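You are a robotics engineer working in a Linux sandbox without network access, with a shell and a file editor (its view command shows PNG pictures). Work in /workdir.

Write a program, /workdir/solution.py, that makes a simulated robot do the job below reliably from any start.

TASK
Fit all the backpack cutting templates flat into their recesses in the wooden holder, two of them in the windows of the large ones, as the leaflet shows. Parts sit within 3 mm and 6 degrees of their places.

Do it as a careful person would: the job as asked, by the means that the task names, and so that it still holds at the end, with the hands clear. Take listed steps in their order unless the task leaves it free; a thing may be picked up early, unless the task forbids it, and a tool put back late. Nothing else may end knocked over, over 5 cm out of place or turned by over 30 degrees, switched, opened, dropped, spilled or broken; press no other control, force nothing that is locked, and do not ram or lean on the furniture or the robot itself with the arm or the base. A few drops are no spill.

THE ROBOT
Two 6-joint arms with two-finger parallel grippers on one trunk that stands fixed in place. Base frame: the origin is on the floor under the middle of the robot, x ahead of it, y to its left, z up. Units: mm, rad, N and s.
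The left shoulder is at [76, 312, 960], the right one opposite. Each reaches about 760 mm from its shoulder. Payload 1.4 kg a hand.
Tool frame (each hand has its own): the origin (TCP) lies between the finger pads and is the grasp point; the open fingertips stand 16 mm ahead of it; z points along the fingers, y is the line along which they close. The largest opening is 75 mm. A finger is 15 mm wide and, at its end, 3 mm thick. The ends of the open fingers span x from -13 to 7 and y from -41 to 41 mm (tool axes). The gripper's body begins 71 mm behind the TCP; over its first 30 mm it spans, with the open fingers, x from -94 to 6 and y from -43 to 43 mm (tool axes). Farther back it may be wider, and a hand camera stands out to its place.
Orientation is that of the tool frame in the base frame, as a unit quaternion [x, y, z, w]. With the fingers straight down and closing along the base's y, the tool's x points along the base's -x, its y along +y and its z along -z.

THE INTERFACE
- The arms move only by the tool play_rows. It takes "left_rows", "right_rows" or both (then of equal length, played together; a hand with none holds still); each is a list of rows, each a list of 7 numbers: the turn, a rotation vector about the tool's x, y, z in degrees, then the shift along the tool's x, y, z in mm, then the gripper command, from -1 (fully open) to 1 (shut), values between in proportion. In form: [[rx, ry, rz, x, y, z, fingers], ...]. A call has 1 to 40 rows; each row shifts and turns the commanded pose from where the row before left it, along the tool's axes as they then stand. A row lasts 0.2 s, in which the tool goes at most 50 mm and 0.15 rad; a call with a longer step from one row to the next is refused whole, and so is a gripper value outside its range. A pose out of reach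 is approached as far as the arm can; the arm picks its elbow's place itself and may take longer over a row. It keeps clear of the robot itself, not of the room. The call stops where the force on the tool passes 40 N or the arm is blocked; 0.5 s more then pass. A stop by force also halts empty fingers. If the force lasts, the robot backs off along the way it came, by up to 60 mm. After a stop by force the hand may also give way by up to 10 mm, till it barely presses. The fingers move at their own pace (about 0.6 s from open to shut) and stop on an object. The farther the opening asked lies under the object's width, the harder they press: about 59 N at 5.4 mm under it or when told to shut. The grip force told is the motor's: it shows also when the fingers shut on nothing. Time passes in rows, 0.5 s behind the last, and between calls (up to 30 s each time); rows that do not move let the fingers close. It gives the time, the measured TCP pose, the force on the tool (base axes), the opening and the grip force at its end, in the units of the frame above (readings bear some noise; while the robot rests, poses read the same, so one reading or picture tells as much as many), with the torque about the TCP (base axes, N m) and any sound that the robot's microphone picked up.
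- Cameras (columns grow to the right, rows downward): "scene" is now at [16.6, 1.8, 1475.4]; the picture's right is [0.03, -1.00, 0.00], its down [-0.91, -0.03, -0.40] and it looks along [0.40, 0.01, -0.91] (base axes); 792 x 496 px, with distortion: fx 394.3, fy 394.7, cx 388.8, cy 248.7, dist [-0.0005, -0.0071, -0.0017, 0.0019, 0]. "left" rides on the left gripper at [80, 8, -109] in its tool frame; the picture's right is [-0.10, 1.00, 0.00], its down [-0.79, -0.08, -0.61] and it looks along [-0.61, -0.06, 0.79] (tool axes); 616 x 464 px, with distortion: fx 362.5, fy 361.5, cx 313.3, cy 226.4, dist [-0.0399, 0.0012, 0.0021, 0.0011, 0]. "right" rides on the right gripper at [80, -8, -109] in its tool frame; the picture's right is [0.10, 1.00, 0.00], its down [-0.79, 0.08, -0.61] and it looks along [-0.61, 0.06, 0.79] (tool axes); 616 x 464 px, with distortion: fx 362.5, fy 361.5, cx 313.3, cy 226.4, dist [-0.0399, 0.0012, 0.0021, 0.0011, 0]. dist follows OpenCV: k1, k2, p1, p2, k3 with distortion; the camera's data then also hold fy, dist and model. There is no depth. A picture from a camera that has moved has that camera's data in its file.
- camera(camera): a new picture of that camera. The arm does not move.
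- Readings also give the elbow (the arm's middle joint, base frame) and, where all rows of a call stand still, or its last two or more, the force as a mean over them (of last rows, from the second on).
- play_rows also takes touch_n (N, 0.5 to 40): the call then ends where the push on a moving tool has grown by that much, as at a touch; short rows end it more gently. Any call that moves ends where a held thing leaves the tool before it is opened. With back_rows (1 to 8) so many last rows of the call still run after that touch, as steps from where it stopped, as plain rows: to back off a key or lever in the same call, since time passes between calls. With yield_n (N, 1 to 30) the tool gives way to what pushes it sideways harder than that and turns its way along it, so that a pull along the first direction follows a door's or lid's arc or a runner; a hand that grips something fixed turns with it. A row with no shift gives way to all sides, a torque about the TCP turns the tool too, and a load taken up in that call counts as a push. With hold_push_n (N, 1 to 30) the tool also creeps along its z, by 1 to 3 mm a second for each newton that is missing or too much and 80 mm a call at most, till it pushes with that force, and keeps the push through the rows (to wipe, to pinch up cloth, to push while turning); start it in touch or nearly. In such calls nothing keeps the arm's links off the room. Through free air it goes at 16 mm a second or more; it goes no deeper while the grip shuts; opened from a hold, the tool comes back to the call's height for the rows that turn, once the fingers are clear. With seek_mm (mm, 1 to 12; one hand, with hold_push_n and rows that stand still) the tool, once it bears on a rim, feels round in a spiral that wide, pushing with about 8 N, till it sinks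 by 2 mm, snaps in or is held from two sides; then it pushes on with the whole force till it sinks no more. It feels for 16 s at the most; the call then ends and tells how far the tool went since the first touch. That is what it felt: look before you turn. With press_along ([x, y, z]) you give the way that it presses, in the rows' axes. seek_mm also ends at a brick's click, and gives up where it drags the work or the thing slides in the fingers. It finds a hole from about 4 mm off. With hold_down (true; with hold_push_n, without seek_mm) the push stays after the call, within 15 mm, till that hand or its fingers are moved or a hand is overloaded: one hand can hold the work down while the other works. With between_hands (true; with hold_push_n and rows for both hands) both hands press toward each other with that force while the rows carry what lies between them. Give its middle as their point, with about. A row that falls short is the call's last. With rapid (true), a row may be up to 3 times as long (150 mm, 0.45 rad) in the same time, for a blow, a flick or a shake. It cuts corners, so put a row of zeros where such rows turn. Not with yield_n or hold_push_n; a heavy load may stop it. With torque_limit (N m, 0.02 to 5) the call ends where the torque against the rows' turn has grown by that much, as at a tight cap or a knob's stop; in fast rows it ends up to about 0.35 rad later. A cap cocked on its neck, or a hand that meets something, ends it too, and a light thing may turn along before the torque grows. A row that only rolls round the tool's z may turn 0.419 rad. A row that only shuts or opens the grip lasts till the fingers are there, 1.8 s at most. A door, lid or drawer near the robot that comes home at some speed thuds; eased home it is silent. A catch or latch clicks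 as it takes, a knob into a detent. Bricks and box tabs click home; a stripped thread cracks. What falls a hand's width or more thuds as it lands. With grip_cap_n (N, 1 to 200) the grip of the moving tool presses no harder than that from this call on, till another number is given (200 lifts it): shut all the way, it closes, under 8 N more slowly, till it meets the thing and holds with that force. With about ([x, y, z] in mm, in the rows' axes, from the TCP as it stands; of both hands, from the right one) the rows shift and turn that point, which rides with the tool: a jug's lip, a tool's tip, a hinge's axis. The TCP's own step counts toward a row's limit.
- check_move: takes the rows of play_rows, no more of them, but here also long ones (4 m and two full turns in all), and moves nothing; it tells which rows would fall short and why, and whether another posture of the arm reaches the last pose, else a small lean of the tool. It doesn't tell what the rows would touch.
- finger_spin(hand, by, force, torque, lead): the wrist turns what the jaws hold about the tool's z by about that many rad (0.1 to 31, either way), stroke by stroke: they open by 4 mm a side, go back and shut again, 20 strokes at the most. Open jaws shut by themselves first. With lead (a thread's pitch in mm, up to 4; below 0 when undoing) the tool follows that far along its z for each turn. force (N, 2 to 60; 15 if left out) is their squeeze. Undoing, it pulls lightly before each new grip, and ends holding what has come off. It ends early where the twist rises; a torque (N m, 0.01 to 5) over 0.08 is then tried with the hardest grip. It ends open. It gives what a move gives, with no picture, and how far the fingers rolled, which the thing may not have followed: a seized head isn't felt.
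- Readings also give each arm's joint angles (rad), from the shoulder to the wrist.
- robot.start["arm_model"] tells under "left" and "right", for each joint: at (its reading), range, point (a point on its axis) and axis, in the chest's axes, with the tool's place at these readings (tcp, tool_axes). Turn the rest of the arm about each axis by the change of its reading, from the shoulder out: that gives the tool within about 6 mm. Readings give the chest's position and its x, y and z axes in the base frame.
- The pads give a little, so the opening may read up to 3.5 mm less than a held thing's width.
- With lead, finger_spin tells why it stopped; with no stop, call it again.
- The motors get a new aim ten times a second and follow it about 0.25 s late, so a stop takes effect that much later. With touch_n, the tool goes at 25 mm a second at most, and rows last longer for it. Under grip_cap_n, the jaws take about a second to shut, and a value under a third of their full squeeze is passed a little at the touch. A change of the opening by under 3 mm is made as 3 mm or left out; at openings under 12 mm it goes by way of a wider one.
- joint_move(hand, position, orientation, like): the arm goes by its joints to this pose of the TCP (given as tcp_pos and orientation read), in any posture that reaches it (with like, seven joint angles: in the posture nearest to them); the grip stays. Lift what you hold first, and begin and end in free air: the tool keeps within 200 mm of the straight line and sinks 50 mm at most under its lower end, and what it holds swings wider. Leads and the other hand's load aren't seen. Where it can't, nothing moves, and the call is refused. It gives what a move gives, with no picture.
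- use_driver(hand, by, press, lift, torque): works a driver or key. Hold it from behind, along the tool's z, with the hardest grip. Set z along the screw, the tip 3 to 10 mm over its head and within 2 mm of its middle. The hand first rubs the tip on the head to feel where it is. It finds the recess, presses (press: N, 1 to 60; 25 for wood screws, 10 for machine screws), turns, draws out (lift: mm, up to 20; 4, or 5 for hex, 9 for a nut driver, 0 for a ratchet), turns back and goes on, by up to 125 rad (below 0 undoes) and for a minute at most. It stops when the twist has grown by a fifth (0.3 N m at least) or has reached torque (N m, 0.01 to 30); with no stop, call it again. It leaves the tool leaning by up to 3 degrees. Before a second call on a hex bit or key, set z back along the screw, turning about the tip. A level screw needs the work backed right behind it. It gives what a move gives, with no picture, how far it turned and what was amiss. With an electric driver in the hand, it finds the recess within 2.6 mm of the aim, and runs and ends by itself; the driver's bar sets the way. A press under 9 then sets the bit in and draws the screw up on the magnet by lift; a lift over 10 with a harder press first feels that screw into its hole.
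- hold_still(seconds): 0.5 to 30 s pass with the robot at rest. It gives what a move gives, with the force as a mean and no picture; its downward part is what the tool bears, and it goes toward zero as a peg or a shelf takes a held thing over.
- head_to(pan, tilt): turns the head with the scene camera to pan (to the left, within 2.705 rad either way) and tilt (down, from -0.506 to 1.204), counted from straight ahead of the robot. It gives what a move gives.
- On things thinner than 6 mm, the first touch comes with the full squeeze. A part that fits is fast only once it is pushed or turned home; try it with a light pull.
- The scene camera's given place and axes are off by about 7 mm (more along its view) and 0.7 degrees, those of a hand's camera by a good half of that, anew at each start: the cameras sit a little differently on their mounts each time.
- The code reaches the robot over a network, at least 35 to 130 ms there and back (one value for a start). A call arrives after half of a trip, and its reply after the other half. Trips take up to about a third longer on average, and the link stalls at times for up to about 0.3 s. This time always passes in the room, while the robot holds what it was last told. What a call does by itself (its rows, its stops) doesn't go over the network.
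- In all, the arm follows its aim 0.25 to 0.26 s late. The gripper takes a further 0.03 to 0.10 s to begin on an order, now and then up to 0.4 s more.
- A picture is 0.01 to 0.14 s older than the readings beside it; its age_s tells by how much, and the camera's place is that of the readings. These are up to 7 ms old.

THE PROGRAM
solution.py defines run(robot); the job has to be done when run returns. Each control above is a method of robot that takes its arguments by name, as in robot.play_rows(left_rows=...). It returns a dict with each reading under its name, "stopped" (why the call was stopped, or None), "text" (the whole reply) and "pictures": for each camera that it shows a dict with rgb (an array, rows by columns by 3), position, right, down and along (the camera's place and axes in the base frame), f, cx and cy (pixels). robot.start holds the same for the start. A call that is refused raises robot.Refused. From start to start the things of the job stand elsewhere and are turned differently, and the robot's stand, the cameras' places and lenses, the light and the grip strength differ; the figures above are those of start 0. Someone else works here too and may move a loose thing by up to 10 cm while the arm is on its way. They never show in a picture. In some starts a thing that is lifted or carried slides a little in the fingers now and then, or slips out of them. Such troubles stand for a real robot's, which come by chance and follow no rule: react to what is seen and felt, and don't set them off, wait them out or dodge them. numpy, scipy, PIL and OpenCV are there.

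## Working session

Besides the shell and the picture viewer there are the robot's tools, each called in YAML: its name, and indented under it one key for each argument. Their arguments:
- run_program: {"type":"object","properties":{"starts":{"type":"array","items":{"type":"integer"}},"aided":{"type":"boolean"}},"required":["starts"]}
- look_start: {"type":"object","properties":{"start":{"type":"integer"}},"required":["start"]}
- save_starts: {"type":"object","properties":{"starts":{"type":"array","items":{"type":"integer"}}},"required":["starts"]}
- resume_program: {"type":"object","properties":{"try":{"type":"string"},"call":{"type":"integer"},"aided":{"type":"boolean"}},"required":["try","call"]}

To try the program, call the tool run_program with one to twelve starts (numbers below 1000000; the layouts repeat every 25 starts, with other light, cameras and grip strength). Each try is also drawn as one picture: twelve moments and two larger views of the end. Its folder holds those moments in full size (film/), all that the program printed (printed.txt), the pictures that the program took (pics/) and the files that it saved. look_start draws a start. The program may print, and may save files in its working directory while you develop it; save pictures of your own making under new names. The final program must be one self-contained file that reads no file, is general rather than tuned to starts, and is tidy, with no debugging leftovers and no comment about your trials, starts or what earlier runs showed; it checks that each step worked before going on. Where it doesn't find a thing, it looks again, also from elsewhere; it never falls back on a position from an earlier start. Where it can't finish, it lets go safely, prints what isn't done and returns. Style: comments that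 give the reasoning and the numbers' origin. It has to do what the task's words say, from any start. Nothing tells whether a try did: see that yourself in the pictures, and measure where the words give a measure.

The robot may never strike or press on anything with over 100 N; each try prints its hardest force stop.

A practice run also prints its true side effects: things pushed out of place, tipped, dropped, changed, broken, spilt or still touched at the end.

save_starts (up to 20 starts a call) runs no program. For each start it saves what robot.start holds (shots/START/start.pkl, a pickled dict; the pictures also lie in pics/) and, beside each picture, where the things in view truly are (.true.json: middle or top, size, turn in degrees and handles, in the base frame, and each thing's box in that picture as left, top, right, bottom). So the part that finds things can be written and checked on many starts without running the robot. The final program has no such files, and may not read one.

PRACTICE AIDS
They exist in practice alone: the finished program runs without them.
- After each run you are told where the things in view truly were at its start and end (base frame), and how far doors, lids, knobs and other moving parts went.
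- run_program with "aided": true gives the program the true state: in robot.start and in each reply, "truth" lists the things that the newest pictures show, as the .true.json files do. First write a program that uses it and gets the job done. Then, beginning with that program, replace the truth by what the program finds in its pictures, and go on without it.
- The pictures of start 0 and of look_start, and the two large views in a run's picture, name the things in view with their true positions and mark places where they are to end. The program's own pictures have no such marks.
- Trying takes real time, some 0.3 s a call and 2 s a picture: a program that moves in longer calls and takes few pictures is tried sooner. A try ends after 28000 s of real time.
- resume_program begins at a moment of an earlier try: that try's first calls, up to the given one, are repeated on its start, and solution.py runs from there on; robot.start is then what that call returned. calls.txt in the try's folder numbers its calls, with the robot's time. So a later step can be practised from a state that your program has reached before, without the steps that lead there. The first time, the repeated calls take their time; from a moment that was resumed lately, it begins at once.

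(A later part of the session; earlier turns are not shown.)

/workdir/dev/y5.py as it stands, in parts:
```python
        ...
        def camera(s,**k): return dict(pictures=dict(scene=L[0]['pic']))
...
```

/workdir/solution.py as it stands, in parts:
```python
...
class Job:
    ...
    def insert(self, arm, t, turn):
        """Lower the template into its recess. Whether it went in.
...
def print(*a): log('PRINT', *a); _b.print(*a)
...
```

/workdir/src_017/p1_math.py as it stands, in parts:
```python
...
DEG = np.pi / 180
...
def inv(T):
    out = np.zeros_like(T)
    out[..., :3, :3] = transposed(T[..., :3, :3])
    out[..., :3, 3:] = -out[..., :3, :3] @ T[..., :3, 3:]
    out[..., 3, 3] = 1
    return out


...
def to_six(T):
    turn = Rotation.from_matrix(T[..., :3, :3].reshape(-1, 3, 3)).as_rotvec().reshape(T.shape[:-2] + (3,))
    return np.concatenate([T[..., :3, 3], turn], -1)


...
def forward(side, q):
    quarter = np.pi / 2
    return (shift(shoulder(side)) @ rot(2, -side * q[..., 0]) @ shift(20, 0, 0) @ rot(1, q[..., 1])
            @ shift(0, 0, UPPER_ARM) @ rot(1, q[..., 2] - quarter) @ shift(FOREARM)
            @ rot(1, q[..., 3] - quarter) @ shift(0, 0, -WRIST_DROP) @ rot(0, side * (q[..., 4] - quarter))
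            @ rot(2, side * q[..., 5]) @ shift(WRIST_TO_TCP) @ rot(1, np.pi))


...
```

View /workdir/runs/019_start66/film.png

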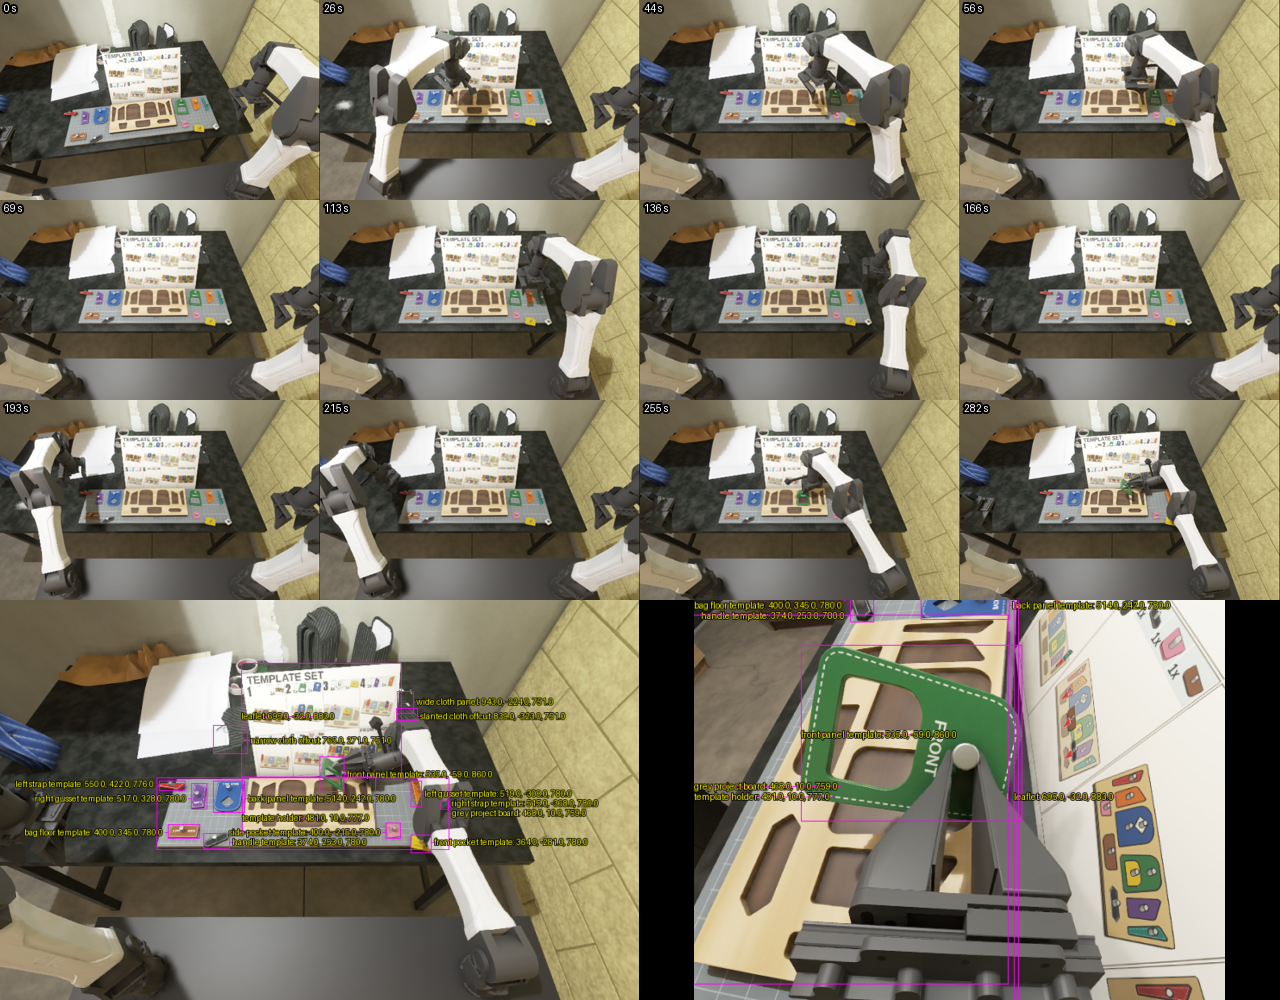

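```bash
cd /workdir && cat src/p1_math.py > solution.py && cat >> solution.py <<'E'
np.set_printoptions(precision=1, suppress=True, linewidth=200, legacy="1.25")
def run(robot):
    r=robot.start; side=-1
    def q_of(r): return np.delete(r['right_joint angles'],2)
    def jump(q):
        T=forward(side,q)
        r=robot.joint_move(hand='right',position=T[:3,3].tolist(),orientation=Rotation.from_matrix(T[:3,:3]).as_quat().tolist(),like=np.insert(q,2,0).tolist())
        print('jump',q/DEG,'got',q_of(r)/DEG,r['stopped'],r['right_ft_force']); return T
    q=q_of(r); print('start',q/DEG, r['right_tcp_pos'], r['right_ft_force'], r['right_torque'])
    robot.camera(camera='scene')
    for k in range(3):
        r=robot.play_rows(right_rows=[[0,0,0,0,0,-15,1],[0,0,0,0,0,0,1]]); print('up',q_of(r)/DEG,r['right_tcp_pos'],r['right_ft_force'],r['right_torque'],r['stopped'])
    for base in ([27.6,54,40,74,93.4,105.5],[27.6,58,40,70,93.4,105.5],[27.6,58,40,70,93.4,0],[27.6,61,40,67,93.4,105.5]):
        cmd=jump(np.array(base)*DEG)
        for k in range(1,5):
            q=(np.array(base)+np.array([0,1.4,-3,1.6,0,0])*k)*DEG
            new=forward(side,q); s=to_six(inv(cmd)@new); cmd=new
            r=robot.play_rows(right_rows=[[*(s[3:]/DEG),*s[:3],1],[0,0,0,0,0,0,1]])
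            print(k,'cmd',q/DEG,'got',(q_of(r)-q)/DEG,'miss',np.array(r['right_tcp_pos'])-cmd[:3,3],'F',r['right_ft_force'],r['right_torque'],r['stopped'])
            if r['stopped']: break
        robot.camera(camera='scene')
E
```

```text
(no output)
```

resume_program:
  try: "018_start66"
  call: 91

```text
start 66: the program ran to its end; ended at 292 s after 28 calls; force stops 1, the hardest at 40 N; side effects: tp front is still touched; picture: runs/020_start66/film.png
truly, at the start (base frame, mm): back panel template middle [514.0, 242.0, 780.0], turned 90.0 degrees; front panel template middle [514.0, -222.0, 780.0], turned -96.0 degrees; left gusset template middle [519.0, -308.0, 780.0], turned 90.0 degrees; right gusset template middle [517.0, 328.0, 780.0], turned -85.0 degrees; left strap template middle [550.0, 422.0, 776.0], turned 167.0 degrees; right strap template middle [515.0, -368.0, 780.0], turned 90.0 degrees; bag floor template middle [400.0, 345.0, 780.0], turned 90.0 degrees; side pocket template middle [400.0, -215.0, 780.0], turned 0.0 degrees; handle template middle [374.0, 253.0, 780.0], turned 117.0 degrees; front pocket template middle [364.0, -281.0, 780.0], turned -104.0 degrees; lash patch template middle [361.0, -372.0, 780.0], turned -13.0 degrees
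truly, at the end (base frame, mm): back panel template middle [514.0, 242.0, 780.0], turned 90.0 degrees; front panel template middle [517.0, -36.0, 797.0], turned -87.0 degrees; right gusset template middle [517.0, 328.0, 780.0], turned -85.0 degrees; left strap template middle [550.0, 422.0, 776.0], turned 167.0 degrees; right strap template middle [515.0, -368.0, 780.0], turned 90.0 degrees; bag floor template middle [400.0, 345.0, 780.0], turned 90.0 degrees; side pocket template middle [400.0, -215.0, 780.0], turned 0.0 degrees; handle template middle [374.0, 253.0, 780.0], turned 117.0 degrees; front pocket template middle [364.0, -281.0, 780.0], turned -104.0 degrees; lash patch template middle [361.0, -372.0, 780.0], turned -13.0 degrees; template holder middle [482.0, 10.0, 777.0], turned -90.0 degrees; grey project board middle [468.0, 10.0, 759.0], turned -90.0 degrees; leaflet middle [681.0, -25.0, 883.0], turned -90.0 degrees; narrow cloth offcut middle [765.0, 271.0, 751.0], its own corners [[695.0, 325.0, 751.0], [749.0, 222.0, 752.0], [832.0, 251.0, 750.0], [834.0, 305.0, 762.0]], 100% lying open; slanted cloth offcut middle [839.0, -323.0, 751.0], its own corners [[832.0, -256.0, 753.0], [806.0, -361.0, 753.0], [906.0, -364.0, 752.0], [872.0, -282.0, 750.0]], 100% lying open; large cloth offcut middle [865.0, 223.0, 754.0], its own corners [[819.0, 304.0, 761.0], [780.0, 199.0, 753.0], [933.0, 113.0, 752.0], [942.0, 260.0, 751.0]], 100% lying open
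blocked; the commanded pose is now the measured one
jump [ 27.6  58.   40.   70.   93.4 105.5] got [ 27.6  59.7  38.6  67.2  93.6 105.5] None [2.1, -0.7, -0.4]
1 cmd [ 27.6  59.4  37.   71.6  93.4 105.5] got [-0.1 -0.5  0.8 -6.   0.1  0.1] miss [20.2  9.4  7.7] F [-4.0, -1.3, -1.2] [0.09, -0.22, 0.03] None
2 cmd [ 27.6  60.8  34.   73.2  93.4 105.5] got [-0.1 -1.   3.1 -9.9  0.1 -0. ] miss [27.4 12.6  5.2] F [-11.5, -5.6, -4.4] [0.16, -0.3, 0.01] None
3 cmd [ 27.6  62.2  31.   74.8  93.4 105.5] got [ -0.1  -0.8   9.7 -13.7   0.1  -0. ] miss [ 20.3   9.2 -29.8] F [-23.0, -11.4, -8.7] [0.25, -0.43, -0.03] None
4 cmd [ 27.6  63.6  28.   76.4  93.4 105.5] got [ -0.1  -0.7  12.5 -16.4   0.3  -0. ] miss [ 21.1   8.9 -43.5] F [3.3, 2.3, -0.3] [-0.03, -0.02, 0.04] stopped in row 1 (right hand): the arm was blocked; the commanded pose is now the measured one
jump [27.6 58.  40.  70.  93.4  0. ] got [27.  67.1 38.1 63.3 88.4 68.7] stopped (right hand): the force on the tool passed its limit at 40 N (the readings are from after the stop); the commanded pose is now the measured one [-2.1, -1.6, 3.2]
1 cmd [27.6 59.4 37.  71.6 93.4  0. ] got [-0.9  8.  -0.8 -8.7 -5.  68.8] miss [ 24.8  66.  -56.9] F [-0.6, 0.1, 4.2] [-0.23, 0.12, 0.04] None
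2 cmd [27.6 60.8 34.  73.2 93.4  0. ] got [ -1.    5.8   4.  -11.1  -5.   68.8] miss [ 21.7  63.3 -58.8] F [-6.4, -3.2, 2.8] [-0.24, 0.13, 0.0] None
3 cmd [27.6 62.2 31.  74.8 93.4  0. ] got [ -1.1   4.    7.9 -13.2  -5.1  68.7] miss [ 19.4  61.5 -60.6] F [-11.6, -5.7, 3.3] [-0.19, 0.04, 0.03] None
4 cmd [27.6 63.6 28.  76.4 93.4  0. ] got [ -1.2   2.   12.4 -15.6  -5.6  68.9] miss [ 16.3  60.1 -62.8] F [-17.1, -8.1, 0.8] [-0.16, 0.14, 0.0] None
jump [ 27.6  61.   40.   67.   93.4 105.5] got [ 27.1  62.1  39.2  64.3  93.1 105. ] None [2.4, 0.7, -0.1]
1 cmd [ 27.6  62.4  37.   68.6  93.4 105.5] got [-0.3 -0.8  0.2 -3.4 -0.3 -0.4] miss [13.6  4.6 11.2] F [-1.2, -1.7, 0.4] [0.05, -0.1, -0.01] None
2 cmd [ 27.6  63.8  34.   70.2  93.4 105.5] got [-0.3 -1.   2.1 -6.8 -0.3 -0.4] miss [19.8  7.9  6.4] F [-4.8, -2.3, -1.9] [0.05, -0.2, 0.0] None
3 cmd [ 27.6  65.2  31.   71.8  93.4 105.5] got [ -0.3  -1.3   8.8 -10.1  -0.3  -0.4] miss [  9.8   2.9 -24.3] F [-17.5, -9.9, -5.0] [0.15, -0.31, 0.04] None
4 cmd [ 27.6  66.6  28.   73.4  93.4 105.5] got [ -0.4  -2.5  13.5 -12.8  -0.4  -0.4] miss [  6.1  -0.3 -36. ] F [1.6, 1.1, -0.1] [0.02, 0.03, 0.04] stopped in row 2 (right hand): the arm was blocked; the commanded pose is now the measured one
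```

```bash
cd /workdir && ls && cat mk.sh && wc -l src/*.py dev/debug.py && cat src/p1*.py src/p2*.py
```

```text
__pycache__
all_truth.txt
dev
keep_014.py
mk.sh
pics
runs
shots
solution.py
src
src_014
src_017
start0
v
cat src/p[1-8]*.py dev/debug.py > solution.py; python -m py_compile solution.py
  138 src/p1_math.py
  251 src/p2_shapes.py
  211 src/p3_vision.py
  113 src/p4_room.py
  217 src/p5_arm.py
  138 src/p6_find.py
  174 src/p7_plan.py
  480 src/p8_job.py
   45 dev/debug.py
 1767 total
"""Fit the eleven backpack templates into the wooden holder, in the order of the leaflet.

Lengths are mm and angles rad. A pose is a 4x4 matrix; most helpers also take stacks of them.
"""
import cv2
import numpy as np
from scipy.spatial import ConvexHull
from scipy.spatial.transform import Rotation

DEG = np.pi / 180
RNG = np.random.default_rng(1)


# ---------------------------------------------------------------------------------------- poses

def rot(axis, angle):
    angle = np.asarray(angle, float)
    T = np.zeros(angle.shape + (4, 4))
    i, j = (axis + 1) % 3, (axis + 2) % 3
    T[..., axis, axis] = T[..., 3, 3] = 1
    T[..., i, i] = T[..., j, j] = np.cos(angle)
    T[..., j, i] = np.sin(angle)
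    T[..., i, j] = -np.sin(angle)
    return T


def shift(*p):
    p = np.asarray(p[0], float) if len(p) == 1 else np.stack(np.broadcast_arrays(*p), -1)
    T = np.zeros(p.shape[:-1] + (4, 4)) + np.eye(4)
    T[..., :3, 3] = p
    return T


def transposed(M):
    return np.swapaxes(M, -1, -2)


def inv(T):
    out = np.zeros_like(T)
    out[..., :3, :3] = transposed(T[..., :3, :3])
    out[..., :3, 3:] = -out[..., :3, :3] @ T[..., :3, 3:]
    out[..., 3, 3] = 1
    return out


def to_pose(v):
    """Shift and rotation vector (six numbers) as a pose."""
    v = np.asarray(v, float)
    T = shift(v[..., :3])
    T[..., :3, :3] = Rotation.from_rotvec(v[..., 3:].reshape(-1, 3)).as_matrix().reshape(v.shape[:-1] + (3, 3))
    return T


def to_six(T):
    turn = Rotation.from_matrix(T[..., :3, :3].reshape(-1, 3, 3)).as_rotvec().reshape(T.shape[:-2] + (3,))
    return np.concatenate([T[..., :3, 3], turn], -1)


def carry(T, points):
    return np.asarray(points, float) @ transposed(T[..., :3, :3]) + T[..., None, :3, 3]


def norm(v):
    return np.linalg.norm(v, axis=-1)


def unit(v):
    return v / (norm(v)[..., None] + 1e-9)


def at_height(xy, z):
    return np.concatenate([xy, np.zeros(xy.shape[:-1] + (1,)) + z], -1)


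def heading(T):
    return np.arctan2(T[..., 1, 0] - T[..., 0, 1], T[..., 0, 0] + T[..., 1, 1])


def lean(T):
    """Angle between a pose's z and the vertical."""
    return np.arccos(np.clip(T[..., 2, 2], -1, 1))


def spread(mm, degrees):
    """Standard deviations of a pose's six numbers; each argument is one value or three."""
    return np.r_[np.ones(3) * mm, np.ones(3) * degrees * DEG]


def grid(*axes):
    return np.stack(np.meshgrid(*axes, indexing="ij"), -1).reshape(-1, len(axes))


# ----------------------------------------------------------------------------------- kinematics
# Link lengths and joint ranges are those of robot.start["arm_model"]. The third reading of each
# arm is a fixed joint and is left out. The right arm (side -1) mirrors the left (side +1).

JOINT_LOW = np.array([-2.583, -1.536, 0.035, -1.536, 0.035, -2.059])
JOINT_HIGH = np.array([3.019, 2.059, 3.054, 1.536, 3.107, 2.059])
UPPER_ARM, FOREARM, WRIST_DROP = 264.0, np.array([245.0, 0.0, 60.0]), 74.0
WRIST_TO_TCP = np.array([-44.0, 0.0, -166.35])
STRAIGHT_ELBOW = np.arctan2(FOREARM[2], FOREARM[0])
DOWN = rot(1, np.pi)   # the tool with its fingers straight down and its camera on the robot's side


def shoulder(side):
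    return np.array([60.0, 300.0 * side, 960.0])


def forward(side, q):
    quarter = np.pi / 2
    return (shift(shoulder(side)) @ rot(2, -side * q[..., 0]) @ shift(20, 0, 0) @ rot(1, q[..., 1])
            @ shift(0, 0, UPPER_ARM) @ rot(1, q[..., 2] - quarter) @ shift(FOREARM)
            @ rot(1, q[..., 3] - quarter) @ shift(0, 0, -WRIST_DROP) @ rot(0, side * (q[..., 4] - quarter))
            @ rot(2, side * q[..., 5]) @ shift(WRIST_TO_TCP) @ rot(1, np.pi))


def backward(side, T):
    """Joint angles (elbow up) for tool poses. Out of reach, the elbow comes out straight."""
    flange = T @ rot(1, np.pi)
    wrist = flange[..., :3, 3] - flange[..., :3, :3] @ WRIST_TO_TCP - shoulder(side)
    azimuth = np.arctan2(wrist[..., 1], wrist[..., 0])
    R = rot(2, -azimuth) @ flange
    pitch = np.arctan2(R[..., 0, 2], R[..., 2, 2])
    swing = -np.arcsin(np.clip(R[..., 1, 2], -1, 1))
    roll = np.arctan2(R[..., 1, 0], R[..., 1, 1])
    out = norm(wrist[..., :2]) - 20 + WRIST_DROP * np.sin(pitch)
    up = wrist[..., 2] + WRIST_DROP * np.cos(pitch)
    fore = norm(FOREARM)
    bend = np.arccos(np.clip((out ** 2 + up ** 2 - UPPER_ARM ** 2 - fore ** 2) / (2 * UPPER_ARM * fore), -1, 1))
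    lift = np.arctan2(out, up) - np.arctan2(fore * np.sin(bend), UPPER_ARM + fore * np.cos(bend))
    elbow = bend + STRAIGHT_ELBOW
    return np.stack([-side * azimuth, lift, elbow, pitch + np.pi - lift - elbow,
                     side * swing + np.pi / 2, side * roll], -1)


def slack(q):
    """How far in rad joint angles are from any limit. Within 0.25 rad of straight, the elbow adds no reach."""
    return np.minimum(np.minimum(q - JOINT_LOW, JOINT_HIGH - q).min(-1), (q[..., 2] - STRAIGHT_ELBOW - 0.25) / 2)

# --------------------------------------------------------------------------------------- shapes
# All sizes were measured in close pictures of the set. An outline is a list of corners
# (x, y, radius), counter-clockwise. The holder's frame has its origin in the middle of its top
# face, x along its length and y toward the row of tall recesses.

PLATE, KNOB_TOP, KNOB_RADIUS = 6.0, 24.0, 6.0   # the recesses are as deep as a plate is thick
GAP = 0.72                                      # between a template and the wall of its recess
STITCH_INSET = 3.0
HOLDER_SIZE, HOLDER_HEIGHT = np.array([352.0, 176.0]), 18.0
BOARD_SIZE, BOARD_HEIGHT = np.array([800.0, 220.0]), 18.0        # the cutting board under the holder
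LEAFLET_SIZE, LEAFLET_LEAN = np.array([420.0, 297.0]), 27 * DEG  # it stands behind the board, leaning back

# What a point of a model looks like across its edge.
FALLING, ANY_STEP, LIGHT_LINE, DARK_LINE = range(4)
WHITE, BLACK = "white", "black"


class Outline:
    """A convex polygon with rounded corners."""

    def __init__(self, corners, grow=0.0):
        corners = np.array(corners, float)
        self.along = unit(np.roll(corners[:, :2], -1, 0) - corners[:, :2])
        self.out = np.c_[self.along[:, 1], -self.along[:, 0]]
        before = np.roll(self.out, 1, 0)
        mitre = (before + self.out) / (1 + (before * self.out).sum(1))[:, None]
        self.radius = np.maximum(corners[:, 2] + grow, 0.01)
        self.centre = corners[:, :2] + (grow - self.radius)[:, None] * mitre
        fine, normal = self.sample(1.5)
        self.normals, first = np.unique(normal.round(3), axis=0, return_index=True)
        self.limits = (fine[first] * self.normals).sum(1)

    def sample(self, step):
        """Evenly spaced points on the outline and their outward normals."""
        angle = np.unwrap(np.arctan2(*np.r_[self.out[-1:], self.out].T[::-1]))
        ends = np.c_[angle[:-1], angle[1:]]
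        sides = ((np.roll(self.centre, -1, 0) - self.centre) * self.along).sum(1)
        run = np.r_[0, np.cumsum(np.c_[self.radius * np.diff(angle), np.maximum(sides, 1e-6)].ravel())]
        count = max(8, round(run[-1] / step))
        s = (np.arange(count) + 0.5) * run[-1] / count
        piece = np.searchsorted(run, s) - 1
        i, straight = piece // 2, piece % 2
        a = np.interp(s, run, np.r_[ends.ravel(), angle[-1]])
        normal = np.c_[np.cos(a), np.sin(a)]
        slide = straight * (s - run[piece])
        return self.centre[i] + self.radius[i, None] * normal + slide[:, None] * self.along[i], normal

    def outside(self, xy):
        """Distance from the outline, below zero inside it."""
        return (xy @ self.normals.T - self.limits).max(-1)


def rectangle(size, radius):
    return Outline([(x * size[0] / 2, y * size[1] / 2, radius) for x, y in ((-1, -1), (1, -1), (1, 1), (-1, 1))])


def moved(corners, dx, dy):
    return [(x + dx, y + dy, r) for x, y, r in corners]


def mirrored(corners):
    return [(-x, y, r) for x, y, r in corners[::-1]]


def tangents(normal):
    return at_height(np.stack([-normal[..., 1], normal[..., 0]], -1), 0)


def joined(count, pieces):
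    """Stack pieces (points, directions, kind, weights) of an edge model for `count` poses."""
    sizes = [p[0].shape[-2] for p in pieces]
    points, directions = (np.concatenate([np.broadcast_to(p[k], (count, n, 3)) for p, n in zip(pieces, sizes)], 1)
                          for k in (0, 1))
    weights = np.concatenate([np.broadcast_to(p[3], (count, n)) for p, n in zip(pieces, sizes)], 1)
    return points, directions, np.repeat([p[2] for p in pieces], sizes), weights.astype(float)


class Template:
    """One template. Its frame lies on its underside, with z along the knob."""

    def __init__(self, name, colour, corners, knob, slot, window=None, turns=1, stitch=LIGHT_LINE, host=None):
        self.name, self.colour, self.turns, self.stitch_kind, self.host = name, colour, turns, stitch, host
        self.corners = moved(corners, -knob[0], -knob[1])
        self.outline = Outline(self.corners)
        self.stitch = Outline(self.corners, -STITCH_INSET)
        self.window = window and Outline(moved(window, -knob[0], -knob[1]), GAP)
        self.seat = shift(slot[0] + knob[0], slot[1] + knob[1], -PLATE)
        self.recess = Outline(moved(corners, *slot), GAP)
        xy = grid(*[np.arange(-80, 80, 3.0) + 1.5] * 2)
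        self.face = xy[self.covers(xy)]
        self.middle = np.r_[self.face.mean(0), PLATE / 2]
        xy = grid(*[np.arange(-80, 80, np.sqrt(len(self.face) / 10))] * 2)
        xy = xy[self.covers(xy, -0.3)]
        self.inner = at_height(xy, 1 + (PLATE - 2) * (np.arange(len(xy)) % 2)[:, None])
        self.rim = self.outline.sample(3)[0]
        self.size = norm(self.rim - self.middle[:2]).max()
        ring = KNOB_RADIUS * rot(2, np.arange(12) * np.pi / 6)[:, :2, 0]
        self.plate_points = np.r_[at_height(self.rim, 0), at_height(self.rim, PLATE)]
        self.knob_points = np.concatenate([at_height(ring, z) for z in (PLATE, 12, 18, KNOB_TOP)])
        self.points = np.r_[self.plate_points, self.knob_points]
        self.hull = ConvexHull(self.points)
        self.samples, self.grasps = {}, None
        self.pose = None      # where it was last seen or put, in the world; None while it is lost
        self.hints = []       # places where it may be, each as (merit, point)
        self.failures = []    # tool poses with which it could not be taken or seated
        self.seated = False

    def place(self, pose):
        return carry(pose, self.middle[None])[0]

    def covers(self, xy, margin=0.0):
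        inside = self.outline.outside(xy) < margin
        return inside & (self.window.outside(xy) > -margin) if self.window else inside

    def attitudes(self, count):
        """Random ways to lie other than flat: leaning on an edge, or toppled onto a face of the hull."""
        a, b, c = np.moveaxis(self.points[self.hull.simplices], 1, 0)
        normals = self.hull.equations[:, :3]
        area = norm(np.cross(b - a, c - a)) * (normals[:, 2] > -0.9)
        toppled = normals[RNG.choice(len(area), count // 2, p=area / area.sum())]
        tilt = np.r_[np.arccos(-toppled[:, 2]), RNG.uniform(8, 65, count // 2) * DEG]
        toward = np.r_[np.arctan2(toppled[:, 1], toppled[:, 0]), RNG.uniform(0, 2 * np.pi, count // 2)]
        return RNG.permutation(rot(2, RNG.uniform(0, 2 * np.pi, len(tilt))) @ rot(1, tilt) @ rot(2, -toward))

    def edges(self, eye, step, upper=1.0, lower=1.0):
        """The edges that show from each of the points `eye`, given in the template's frame.

        `upper` and `lower` weigh the plate's two rims against the stitching and the knob.
        """
        if step not in self.samples:
            spacing = step * np.sqrt(self.size / 30)
            rims = [self.outline.sample(spacing)]
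            if self.window:
                xy, normal = self.window.sample(spacing)
                rims.append((xy, -normal))
            ring = rot(2, np.linspace(0, 2 * np.pi, max(8, round(38 / step)), endpoint=False))[:, :2, 0]
            self.samples[step] = [np.concatenate(a) for a in zip(*rims)], self.stitch.sample(spacing), ring
        (rim, out), (seam, seam_out), ring = self.samples[step]
        height = eye[:, 2:]
        facing = ((eye[:, None, :2] - rim) * out).sum(-1) > 0
        above, below = height > PLATE, height < 0
        across = tangents(unit(eye[:, None, :2]))[..., :2] * KNOB_RADIUS
        levels = np.arange(PLATE + 4, KNOB_TOP - 1, step)[:, None]
        flanks = np.concatenate([at_height(s * across + 0 * levels, levels) for s in (1, -1)], 1)
        # An edge against the background always shows; one between two faces only in some light.
        points, directions, kinds, weights = joined(len(eye), [
            (at_height(rim, PLATE), tangents(out), ANY_STEP, upper * np.where(above & facing, 0.3, above | facing)),
            (at_height(rim, 0), tangents(out), ANY_STEP, lower * np.where(below & facing, 0.3, below | facing)),
            (at_height(seam, PLATE), tangents(seam_out), self.stitch_kind, unit(eye)[:, 2:] > 0.25),
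            (at_height(ring * KNOB_RADIUS, KNOB_TOP - 0.2), tangents(ring), ANY_STEP,
             0.6 * ((height > KNOB_TOP) | (eye[:, :2] @ ring.T > 0))),
            (flanks, np.array([0, 0, 1.0]), ANY_STEP, 0.6 * (np.abs(unit(eye)[:, 2:]) < 0.9))])
        sight = unit(eye[:, None] - points)
        on_knob = points[..., 2] > PLATE + 1
        nearest = -(points[..., :2] * sight[..., :2]).sum(-1) / (norm(sight[..., :2]) ** 2 + 1e-6)
        nearest = np.clip(nearest, 0, (KNOB_TOP + 1 - points[..., 2]) / np.maximum(sight[..., 2], 1e-3))
        passing = points + nearest[..., None] * sight
        behind_knob = ~on_knob & (norm(passing[..., :2]) < KNOB_RADIUS + 1) & (passing[..., 2] > PLATE - 1)
        weights[behind_knob] = 0
        if (height < PLATE).any():
            down = (PLATE / 2 - points[..., 2]) / np.minimum(sight[..., 2], -1e-3)
            crossing = (points + down[..., None] * sight)[on_knob][:, :2]
            weights[on_knob] *= ~self.covers(crossing, 1.5)
        return points, directions, kinds, weights

    def top_edges(self, eye, step):
        """What shows of a template that is sunk in its recess."""
        return self.edges(eye, step, lower=0)

    def marks(self, eye, step):
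        """Stitching and knob, which tell a template from an empty recess of its shape."""
        return self.edges(eye, step, upper=0, lower=0)


def make_templates():
    """The set, in the order of the leaflet. A colour is a hue in degrees and a strength, see CHROMA."""
    gusset = [(-18, -45, 3), (18, -45, 3), (18, 45, 3), (-18, 24.5, 8)]
    strap = [(-11, -50, 3), (2, -50, 3), (11, 34, 3), (-11, 50, 3)]
    patch = [(0, -19, 3.5), (19, 0, 3.5), (0, 19, 3.5), (-19, 0, 3.5)]
    pocket = [(-25, -20, 3), (25, -20, 3), (25, 20, 15), (-25, 20, 15)]
    front = Template("front panel", (173, 0.3), [(-39, -52, 10), (39, -52, 10), (31, 52, 20), (-31, 52, 20)],
                     (0, 26), (48, 26), window=moved(pocket, 0, -19))
    back = Template("back panel", (-114, 0.27), [(-39, -52, 3), (39, -52, 3), (39, 52, 26), (-39, 52, 26)],
                    (0, -20), (-48, 26), window=moved(patch, 0, 22))
    return [
        front, back,
        Template("lash patch", WHITE, patch, (0, 0), (-48, 48), turns=4, stitch=DARK_LINE, host=back),
        Template("front pocket", (83, 0.65), pocket, (0, 0), (48, 7), stitch=DARK_LINE, host=front),
        Template("left gusset", (65, 0.7), gusset, (0, -6), (-115, 26)),
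        Template("right gusset", (-38, 0.22), mirrored(gusset), (0, -6), (115, 26)),
        Template("left strap", (36, 0.62), strap, (-1, 10), (-154, 26)),
        Template("right strap", (-153, 0.5), mirrored(strap), (1, 10), (154, 26)),
        Template("handle", BLACK, [(-26, -11, 2), (26, -11, 2), (36, 0, 2), (26, 11, 2), (-26, 11, 2),
                                          (-36, 0, 2)], (0, 0), (110, -58), turns=2),
        Template("side pocket", (3, 0.22), [(-17, -17, 8), (17, -17, 8), (22, 17, 2), (-22, 17, 2)],
                 (0, 0), (-105, -58), stitch=DARK_LINE),
        Template("bag floor", (54, 0.3), [(-39, -19, 14), (39, -19, 14), (39, 19, 3), (-39, 19, 3)],
                 (0, 0), (0, -58))]


class Holder:
    """The holder's edges, and points on its light top and in its dark recesses."""

    def __init__(self, templates):
        self.outline, self.templates = rectangle(HOLDER_SIZE, 6), templates
        self.cut = [t for t in templates if not t.host]
        xy = grid(np.arange(-173, 174, 7.2), np.arange(-84, 85, 7.0))
        distance = np.min([t.recess.outside(xy) for t in self.cut], 0)
        clear = np.abs(distance) > 1.5
        self.face, self.shade = at_height(xy[clear], 0), np.sign(distance[clear])
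        self.pose = None

    def edges(self, eye, step):
        xy, out = self.outline.sample(step)
        facing = ((eye[:, None, :2] - xy) * out).sum(-1) > 0
        pieces = [(at_height(xy, 0), tangents(out), ANY_STEP, np.where(facing, 0.3, 0.7))]
        for t in self.cut:
            xy, out = t.recess.sample(step)
            wall_hidden = ((eye[:, None, :2] - xy) * out).sum(-1) > 0
            pieces.append((at_height(xy, 0), tangents(out), FALLING, np.where(wall_hidden, 1.0, 0.5)))
        return joined(len(eye), pieces)


def sheet_edges(size):
    """The outline of a light rectangle on a darker ground."""
    xy, out = rectangle(size, 1).sample(8)
    return lambda eye, step: joined(len(eye), [(at_height(xy, 0), tangents(-out), FALLING, 1)])


# One finger in the tool frame, with y counted from its pad. The first list follows its outline
# as the hand camera sees it; the others are hulls of its lower and upper half.
FINGER_OUTLINE = np.array([(7.2, 22.15, -46.3), (7.0, 7.45, -10.5), (7.1, 2.53, 16.8), (6.4, 0.07, 16.2),
                           (-3.8, 0.1, 16.3), (-16.4, 0, 1.5), (-41.5, 1.6, -26.5)])
FINGER_WAIST = [(x, y, -10.5) for x in (7, -28) for y in (0, 7.5)]
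FINGER_HULLS = [np.array(FINGER_WAIST + [(x, y, 16.5) for x in (7, -4.2) for y in (0, 2.6)]),
                np.array(FINGER_WAIST + [(7, 22.5, -46), (7, 25.5, -56), (7, 25, -66), (7, 0, -66), (-56, 0, -36),
                                         (-94, 0, -53), (-94, 25, -60)])]


def both_fingers(points, opening):
    return [(points + [0, opening / 2, 0]) * [1, side, 1] for side in (1, -1)]


def finger_edges(opening):
    pieces = []
    for line in both_fingers(FINGER_OUTLINE, opening):
        for a, b, count in zip(line, line[1:], (24, 14, 2, 5, 10, 14)):
            pieces.append((np.linspace(a, b, count + 2)[1:-1], unit(b - a), ANY_STEP, 1))
    return lambda eye, step: joined(len(eye), pieces)
```

```bash
cd /workdir && cat src/p3*.py
```

```text
# --------------------------------------------------------------------------------------- vision

def sample(image, uv):
    """Interpolated values of an image at any array of pixel positions, zero outside it."""
    flat = uv.reshape(-1, 2).astype("f4")
    rows = np.r_[flat, np.zeros((-len(flat) % 2048, 2), "f4")].reshape(-1, 2048, 2)
    values = cv2.remap(image, rows, None, cv2.INTER_LINEAR)
    return values.reshape((-1,) + image.shape[2:])[:len(flat)].reshape(uv.shape[:-1] + image.shape[2:])


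def blur(image, sigma):
    return cv2.GaussianBlur(image.astype("f4"), (0, 0), sigma)


def disc(diameter):
    return cv2.getStructuringElement(cv2.MORPH_ELLIPSE, (int(diameter) | 1,) * 2)


class View:
    """A picture, with a mask of the pixels that nothing known hides."""

    def __init__(self, picture, thinnest=5):
        self.picture, self.rgb = picture, picture["rgb"]
        # On a log scale an edge is as strong in shadow as in light; the 30 keeps grain out of black.
        self.log = np.log(blur(self.rgb, 0.6) + 30)
        # The board's grid and the stitching are thin light lines; steps are sought with them wiped out.
        self.solid = cv2.morphologyEx(self.log, cv2.MORPH_OPEN, disc(thinnest))
        dx, dy = (cv2.Sobel(self.solid, -1, *order) for order in ((1, 0), (0, 1)))
        xx, xy, yy = (blur(m.sum(2), 1.0) for m in (dx * dx, dx * dy, dy * dy))
        self.grain = np.stack([xx - yy, 2 * xy], -1) / (xx + yy + 1e-6)[..., None]
        self.contrast = np.sqrt((xx + yy) / 3) / 4
        self.free = np.ones(self.rgb.shape[:2], "f4")
        self.pose = shift(picture["position"])
        axes = np.stack([picture["right"], picture["down"], picture["along"]], 1)
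        self.pose[:3, :3] = Rotation.from_matrix(axes).as_matrix()

    def project(self, points):
        """Pixels of points in the camera's frame. Points behind it land far outside the picture."""
        p = self.picture
        depth = np.maximum(points[..., 2], 1)
        x, y = np.clip(points[..., 0] / depth, -2, 2), np.clip(points[..., 1] / depth, -2, 2)
        x = np.where(depth > 1, x, 2)
        k1, k2, p1, p2, k3 = p.get("dist", (0,) * 5)
        r2 = np.minimum(x * x + y * y, 2.5)
        radial = 1 + r2 * (k1 + r2 * (k2 + r2 * k3))
        return np.stack([p["f"] * (x * radial + 2 * p1 * x * y + p2 * (r2 + 2 * x * x)) + p["cx"],
                         p.get("fy", p["f"]) * (y * radial + p1 * (r2 + 2 * y * y) + 2 * p2 * x * y) + p["cy"]], -1)

    def pixels(self, world_points):
        return self.project(carry(inv(self.pose), world_points))

    def ray(self, uv):
        """The direction in the world that a pixel looks along."""
        p = self.picture
        ray = np.r_[(uv - [p["cx"], p["cy"]]) / p["f"], 1]
        ray[:2] += (uv - self.project(100 * ray)) / p["f"]
        return self.pose[:3, :3] @ ray

    def hide(self, points, margin=2):
        """Mask the hull of points given in the camera's frame."""
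        points = points[points[:, 2] > 10]
        if len(points) > 2:
            hull = cv2.convexHull(self.project(points).round().astype("i4"))
            cv2.fillConvexPoly(self.free, hull, 0)
            cv2.polylines(self.free, [hull], True, 0, 2 * margin)

    def measure(self, T, edges, reach, step):
        """For poses T of a model in the camera's frame, seek each edge point within `reach` pixels.

        Gives the offsets found, how clear each edge is (0 to 1), the points' weights, and the
        derivative of the offsets by a small move of the model in its own frame.
        """
        points, directions, kinds, weights = edges(inv(T)[:, :3, 3], step)
        seen = carry(T, points)
        uv = self.project(seen)
        directions = directions @ transposed(T[:, :3, :3])
        along = unit(self.project(seen + 0.1 * directions) - uv)
        weights = weights * np.sqrt(1.001 - (directions * unit(seen)).sum(-1) ** 2)   # foreshortening
        across = np.stack([-along[..., 1], along[..., 0]], -1)
        hidden = np.minimum(sample(self.free, uv + 2 * across), sample(self.free, uv - 2 * across)) < 0.99
        live = (weights > 0) & ~hidden
        offset, clear = np.zeros(live.shape), np.zeros(live.shape)
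        if live.any():
            offset[live], clear[live] = self.seek_edges(uv[live], across[live], (kinds + 0 * live)[live], reach)
        depth = np.maximum(seen[..., 2:], 10)
        gradient = np.concatenate([across, -(across * seen[..., :2]).sum(-1, keepdims=True) / depth], -1)
        gradient = gradient * self.picture["f"] / depth @ T[:, :3, :3]
        slope = np.concatenate([gradient, np.cross(points, gradient)], -1)
        return offset, clear, weights * live, slope, weights.sum(1)

    def seek_edges(self, uv, across, kinds, reach):
        steps = np.arange(-reach - 3, reach + 4, dtype="f4")
        line = uv.astype("f4")[:, None] + across.astype("f4")[:, None] * steps[:, None]
        solid = kinds <= ANY_STEP
        colour = np.empty(line.shape[:2] + (3,), "f4")
        for which, image in ((solid, self.solid), (~solid, self.log)):
            if which.any():
                colour[which] = sample(image, line[which])
        grey = (colour[..., 0] + colour[..., 1] + colour[..., 2]) / 3
        response = grey[:, 3:-1] - grey[:, 1:-3]
        pick = kinds == ANY_STEP
        change = colour[pick, 3:-1] - colour[pick, 1:-3]
        response[pick] = np.sqrt(np.einsum("ijk,ijk->ij", change, change) / 3)
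        for kind, sign in ((LIGHT_LINE, 1), (DARK_LINE, -1)):
            g = sign * grey[kinds == kind]
            rise, fall = g[:, 2:-2] - g[:, :-4], g[:, 2:-2] - g[:, 4:]
            response[kinds == kind] = np.minimum((rise + fall) / 2, 3 * np.maximum(np.minimum(rise, fall), 0) + 0.03)
        steps, middle = steps[3:-3], response[:, 1:-1]
        peak = (middle >= response[:, :-2]) & (middle > response[:, 2:]) & (sample(self.free, line[:, 3:-3]) > 0.99)
        # Beyond about 6 % of contrast, nearness counts for more than strength.
        merit = np.maximum(middle, 0) * peak
        merit = merit / (merit + 0.06) * np.exp(-0.5 * (steps / reach) ** 2)
        best, rows = merit.argmax(1), np.arange(len(uv))
        a, b, c = (response[rows, best + k] for k in range(3))
        offset = steps[best] + np.clip(0.5 * (a - c) / np.minimum(a - 2 * b + c, -1e-6), -0.5, 0.5)
        # A step counts only if it runs the model's way: `grain` holds its doubled angle.
        doubled = np.stack([across[:, 0] ** 2 - across[:, 1] ** 2, 2 * across[:, 0] * across[:, 1]], -1)
        parallel = (sample(self.grain, uv + offset[:, None] * across) * doubled).sum(1)
        parallel = np.where(solid, np.clip((parallel - 0.7 + 0.1 * reach) / 0.25, 0, 1), 1)
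        return offset, np.clip((b - 0.015) / 0.05, 0, 1) * parallel * (merit.max(1) > 0)

    def score(self, T, edges, step, tolerance=0.7):
        """The share of a model's visible edges that lie where they belong, and the share that is visible."""
        offset, clear, weights, _, whole = self.measure(T, edges, 3, step)
        hits = weights * clear * np.exp(-0.5 * (offset / tolerance) ** 2)
        return hits.sum(1) / (0.9 * weights.sum(1) + 0.1 * whole + 1), weights.mean(1)

    def fit(self, T, edges, reaches, step, prior, anchor=None):
        """Draw poses T onto the picture's edges; `prior` is the inverse covariance about `anchor`."""
        anchor = T if anchor is None else anchor
        for reach in reaches:
            offset, clear, weights, slope, _ = self.measure(T, edges, reach, step)
            pull = (to_six(inv(anchor) @ T) @ prior)[..., None]
            move, noise = np.zeros((len(T), 6, 1)), 0.25 * reach
            for _ in range(3):
                miss = (offset - (slope @ move)[..., 0]) / noise
                weighted = transposed(slope * (weights * clear / (1 + miss ** 2) ** 2 / noise ** 2 / 2)[..., None])
                move = np.linalg.solve(weighted @ slope + prior, weighted @ offset[..., None] - pull)
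            T = T @ to_pose(move[..., 0])
        return T

    def sift(self, guesses, anchors, edges, prior, reaches, step, judge):
        """Fit many guesses coarsely: the poses, and what `judge` makes of their scores."""
        poses, merits = [], []
        for i in range(0, len(guesses), 200):
            poses.append(self.fit(guesses[i:i + 200], edges, reaches, step, prior, anchors[i:i + 200]))
            merits.append(judge(poses[-1], *self.score(poses[-1], edges, step, 1.2)))
        return np.concatenate(poses), np.concatenate(merits)

    def best_fit(self, guesses, edges, prior, anchor=None, step=1.5, judge=lambda T, share, visible: share):
        """Fit many guesses coarsely and the best few finely: the best pose and its score."""
        anchors = guesses if anchor is None else np.broadcast_to(anchor, guesses.shape)
        for keep, reaches, spacing in ((40, (8, 8, 6, 4), 3 * step), (6, (5, 4, 3), 2 * step)):
            if len(guesses) > keep:
                guesses, merits = self.sift(guesses, anchors, edges, prior, reaches, spacing, judge)
                order = np.argsort(-merits)[:keep]
                guesses, anchors = guesses[order], anchors[order]
        T = self.fit(guesses, edges, (4, 3, 2, 2), step, prior, anchors)
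        scores = judge(T, *self.score(T, edges, step))
        best = scores.argmax()
        return T[best], scores[best]

    def refit(self, edges, expected, possible, count, step=1.5):
        """Fit a model whose pose in the world is roughly known; `possible` are samples of what it may be."""
        camera = inv(self.pose)
        prior = np.linalg.inv(np.cov(to_six(inv(expected) @ possible).T))
        T, score = self.best_fit(camera @ np.r_[expected[None], possible[:count]], edges, prior, camera @ expected, step)
        return self.pose @ T, score


def firm(deviations):
    return np.diag(np.asarray(deviations, float) ** -2)


def scatter(count, mm, degrees):
    """Random small moves."""
    return to_pose(RNG.normal(size=(count, 6)) * spread(np.array(mm), np.array(degrees)))


def find_mount(view, nominal, opening):
    """The camera's true place on the hand, from the outline of the open fingers."""
    # The mounts scatter by 2 mm sideways, 4 mm along the view and 0.2 degrees.
    steps = np.arange(-6, 7, 2.0)
    guesses = inv(nominal @ shift(grid(steps, steps, np.arange(-12, 13, 4.0))))
    T, score = view.best_fit(guesses, finger_edges(opening), firm(spread(4, 0.2)), inv(nominal))
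    return inv(T), score


def holder_likeness(view, holder, T):
    """For poses T in the camera's frame, the correlation of the picture with the holder's pattern."""
    grey, out = blur(view.log.mean(2), 1.0), []
    for i in range(0, len(T), 1000):
        uv = view.project(carry(T[i:i + 1000], holder.face))
        weight = (sample(view.free, uv) > 0.99) + 1e-6
        share = weight.mean(1)
        weight /= weight.sum(1, keepdims=True)
        a, b = (v - (weight * v).sum(1, keepdims=True) for v in (sample(grey, uv), holder.shade))
        out.append((weight * a * b).sum(1) * np.minimum(1, share / 0.3)
                   / np.sqrt(((weight * a * a).sum(1) + 0.01) * ((weight * b * b).sum(1) + 0.01)))
    return np.concatenate(out)


def search_holder(view, holder, guesses, jitter):
    """Breed the likeliest of many rough poses; `jitter` holds typical errors of theirs."""
    for scale in (0.5, 0.35, 0.25, 0.15, 0.1, 0):
        guesses = guesses[np.argsort(-holder_likeness(view, holder, guesses))[:50]]
        if scale:
            guesses = np.r_[guesses, np.repeat(guesses, 20, 0) @ to_pose(scale * RNG.permutation(jitter)[:1000])]
    return guesses[:24]
```

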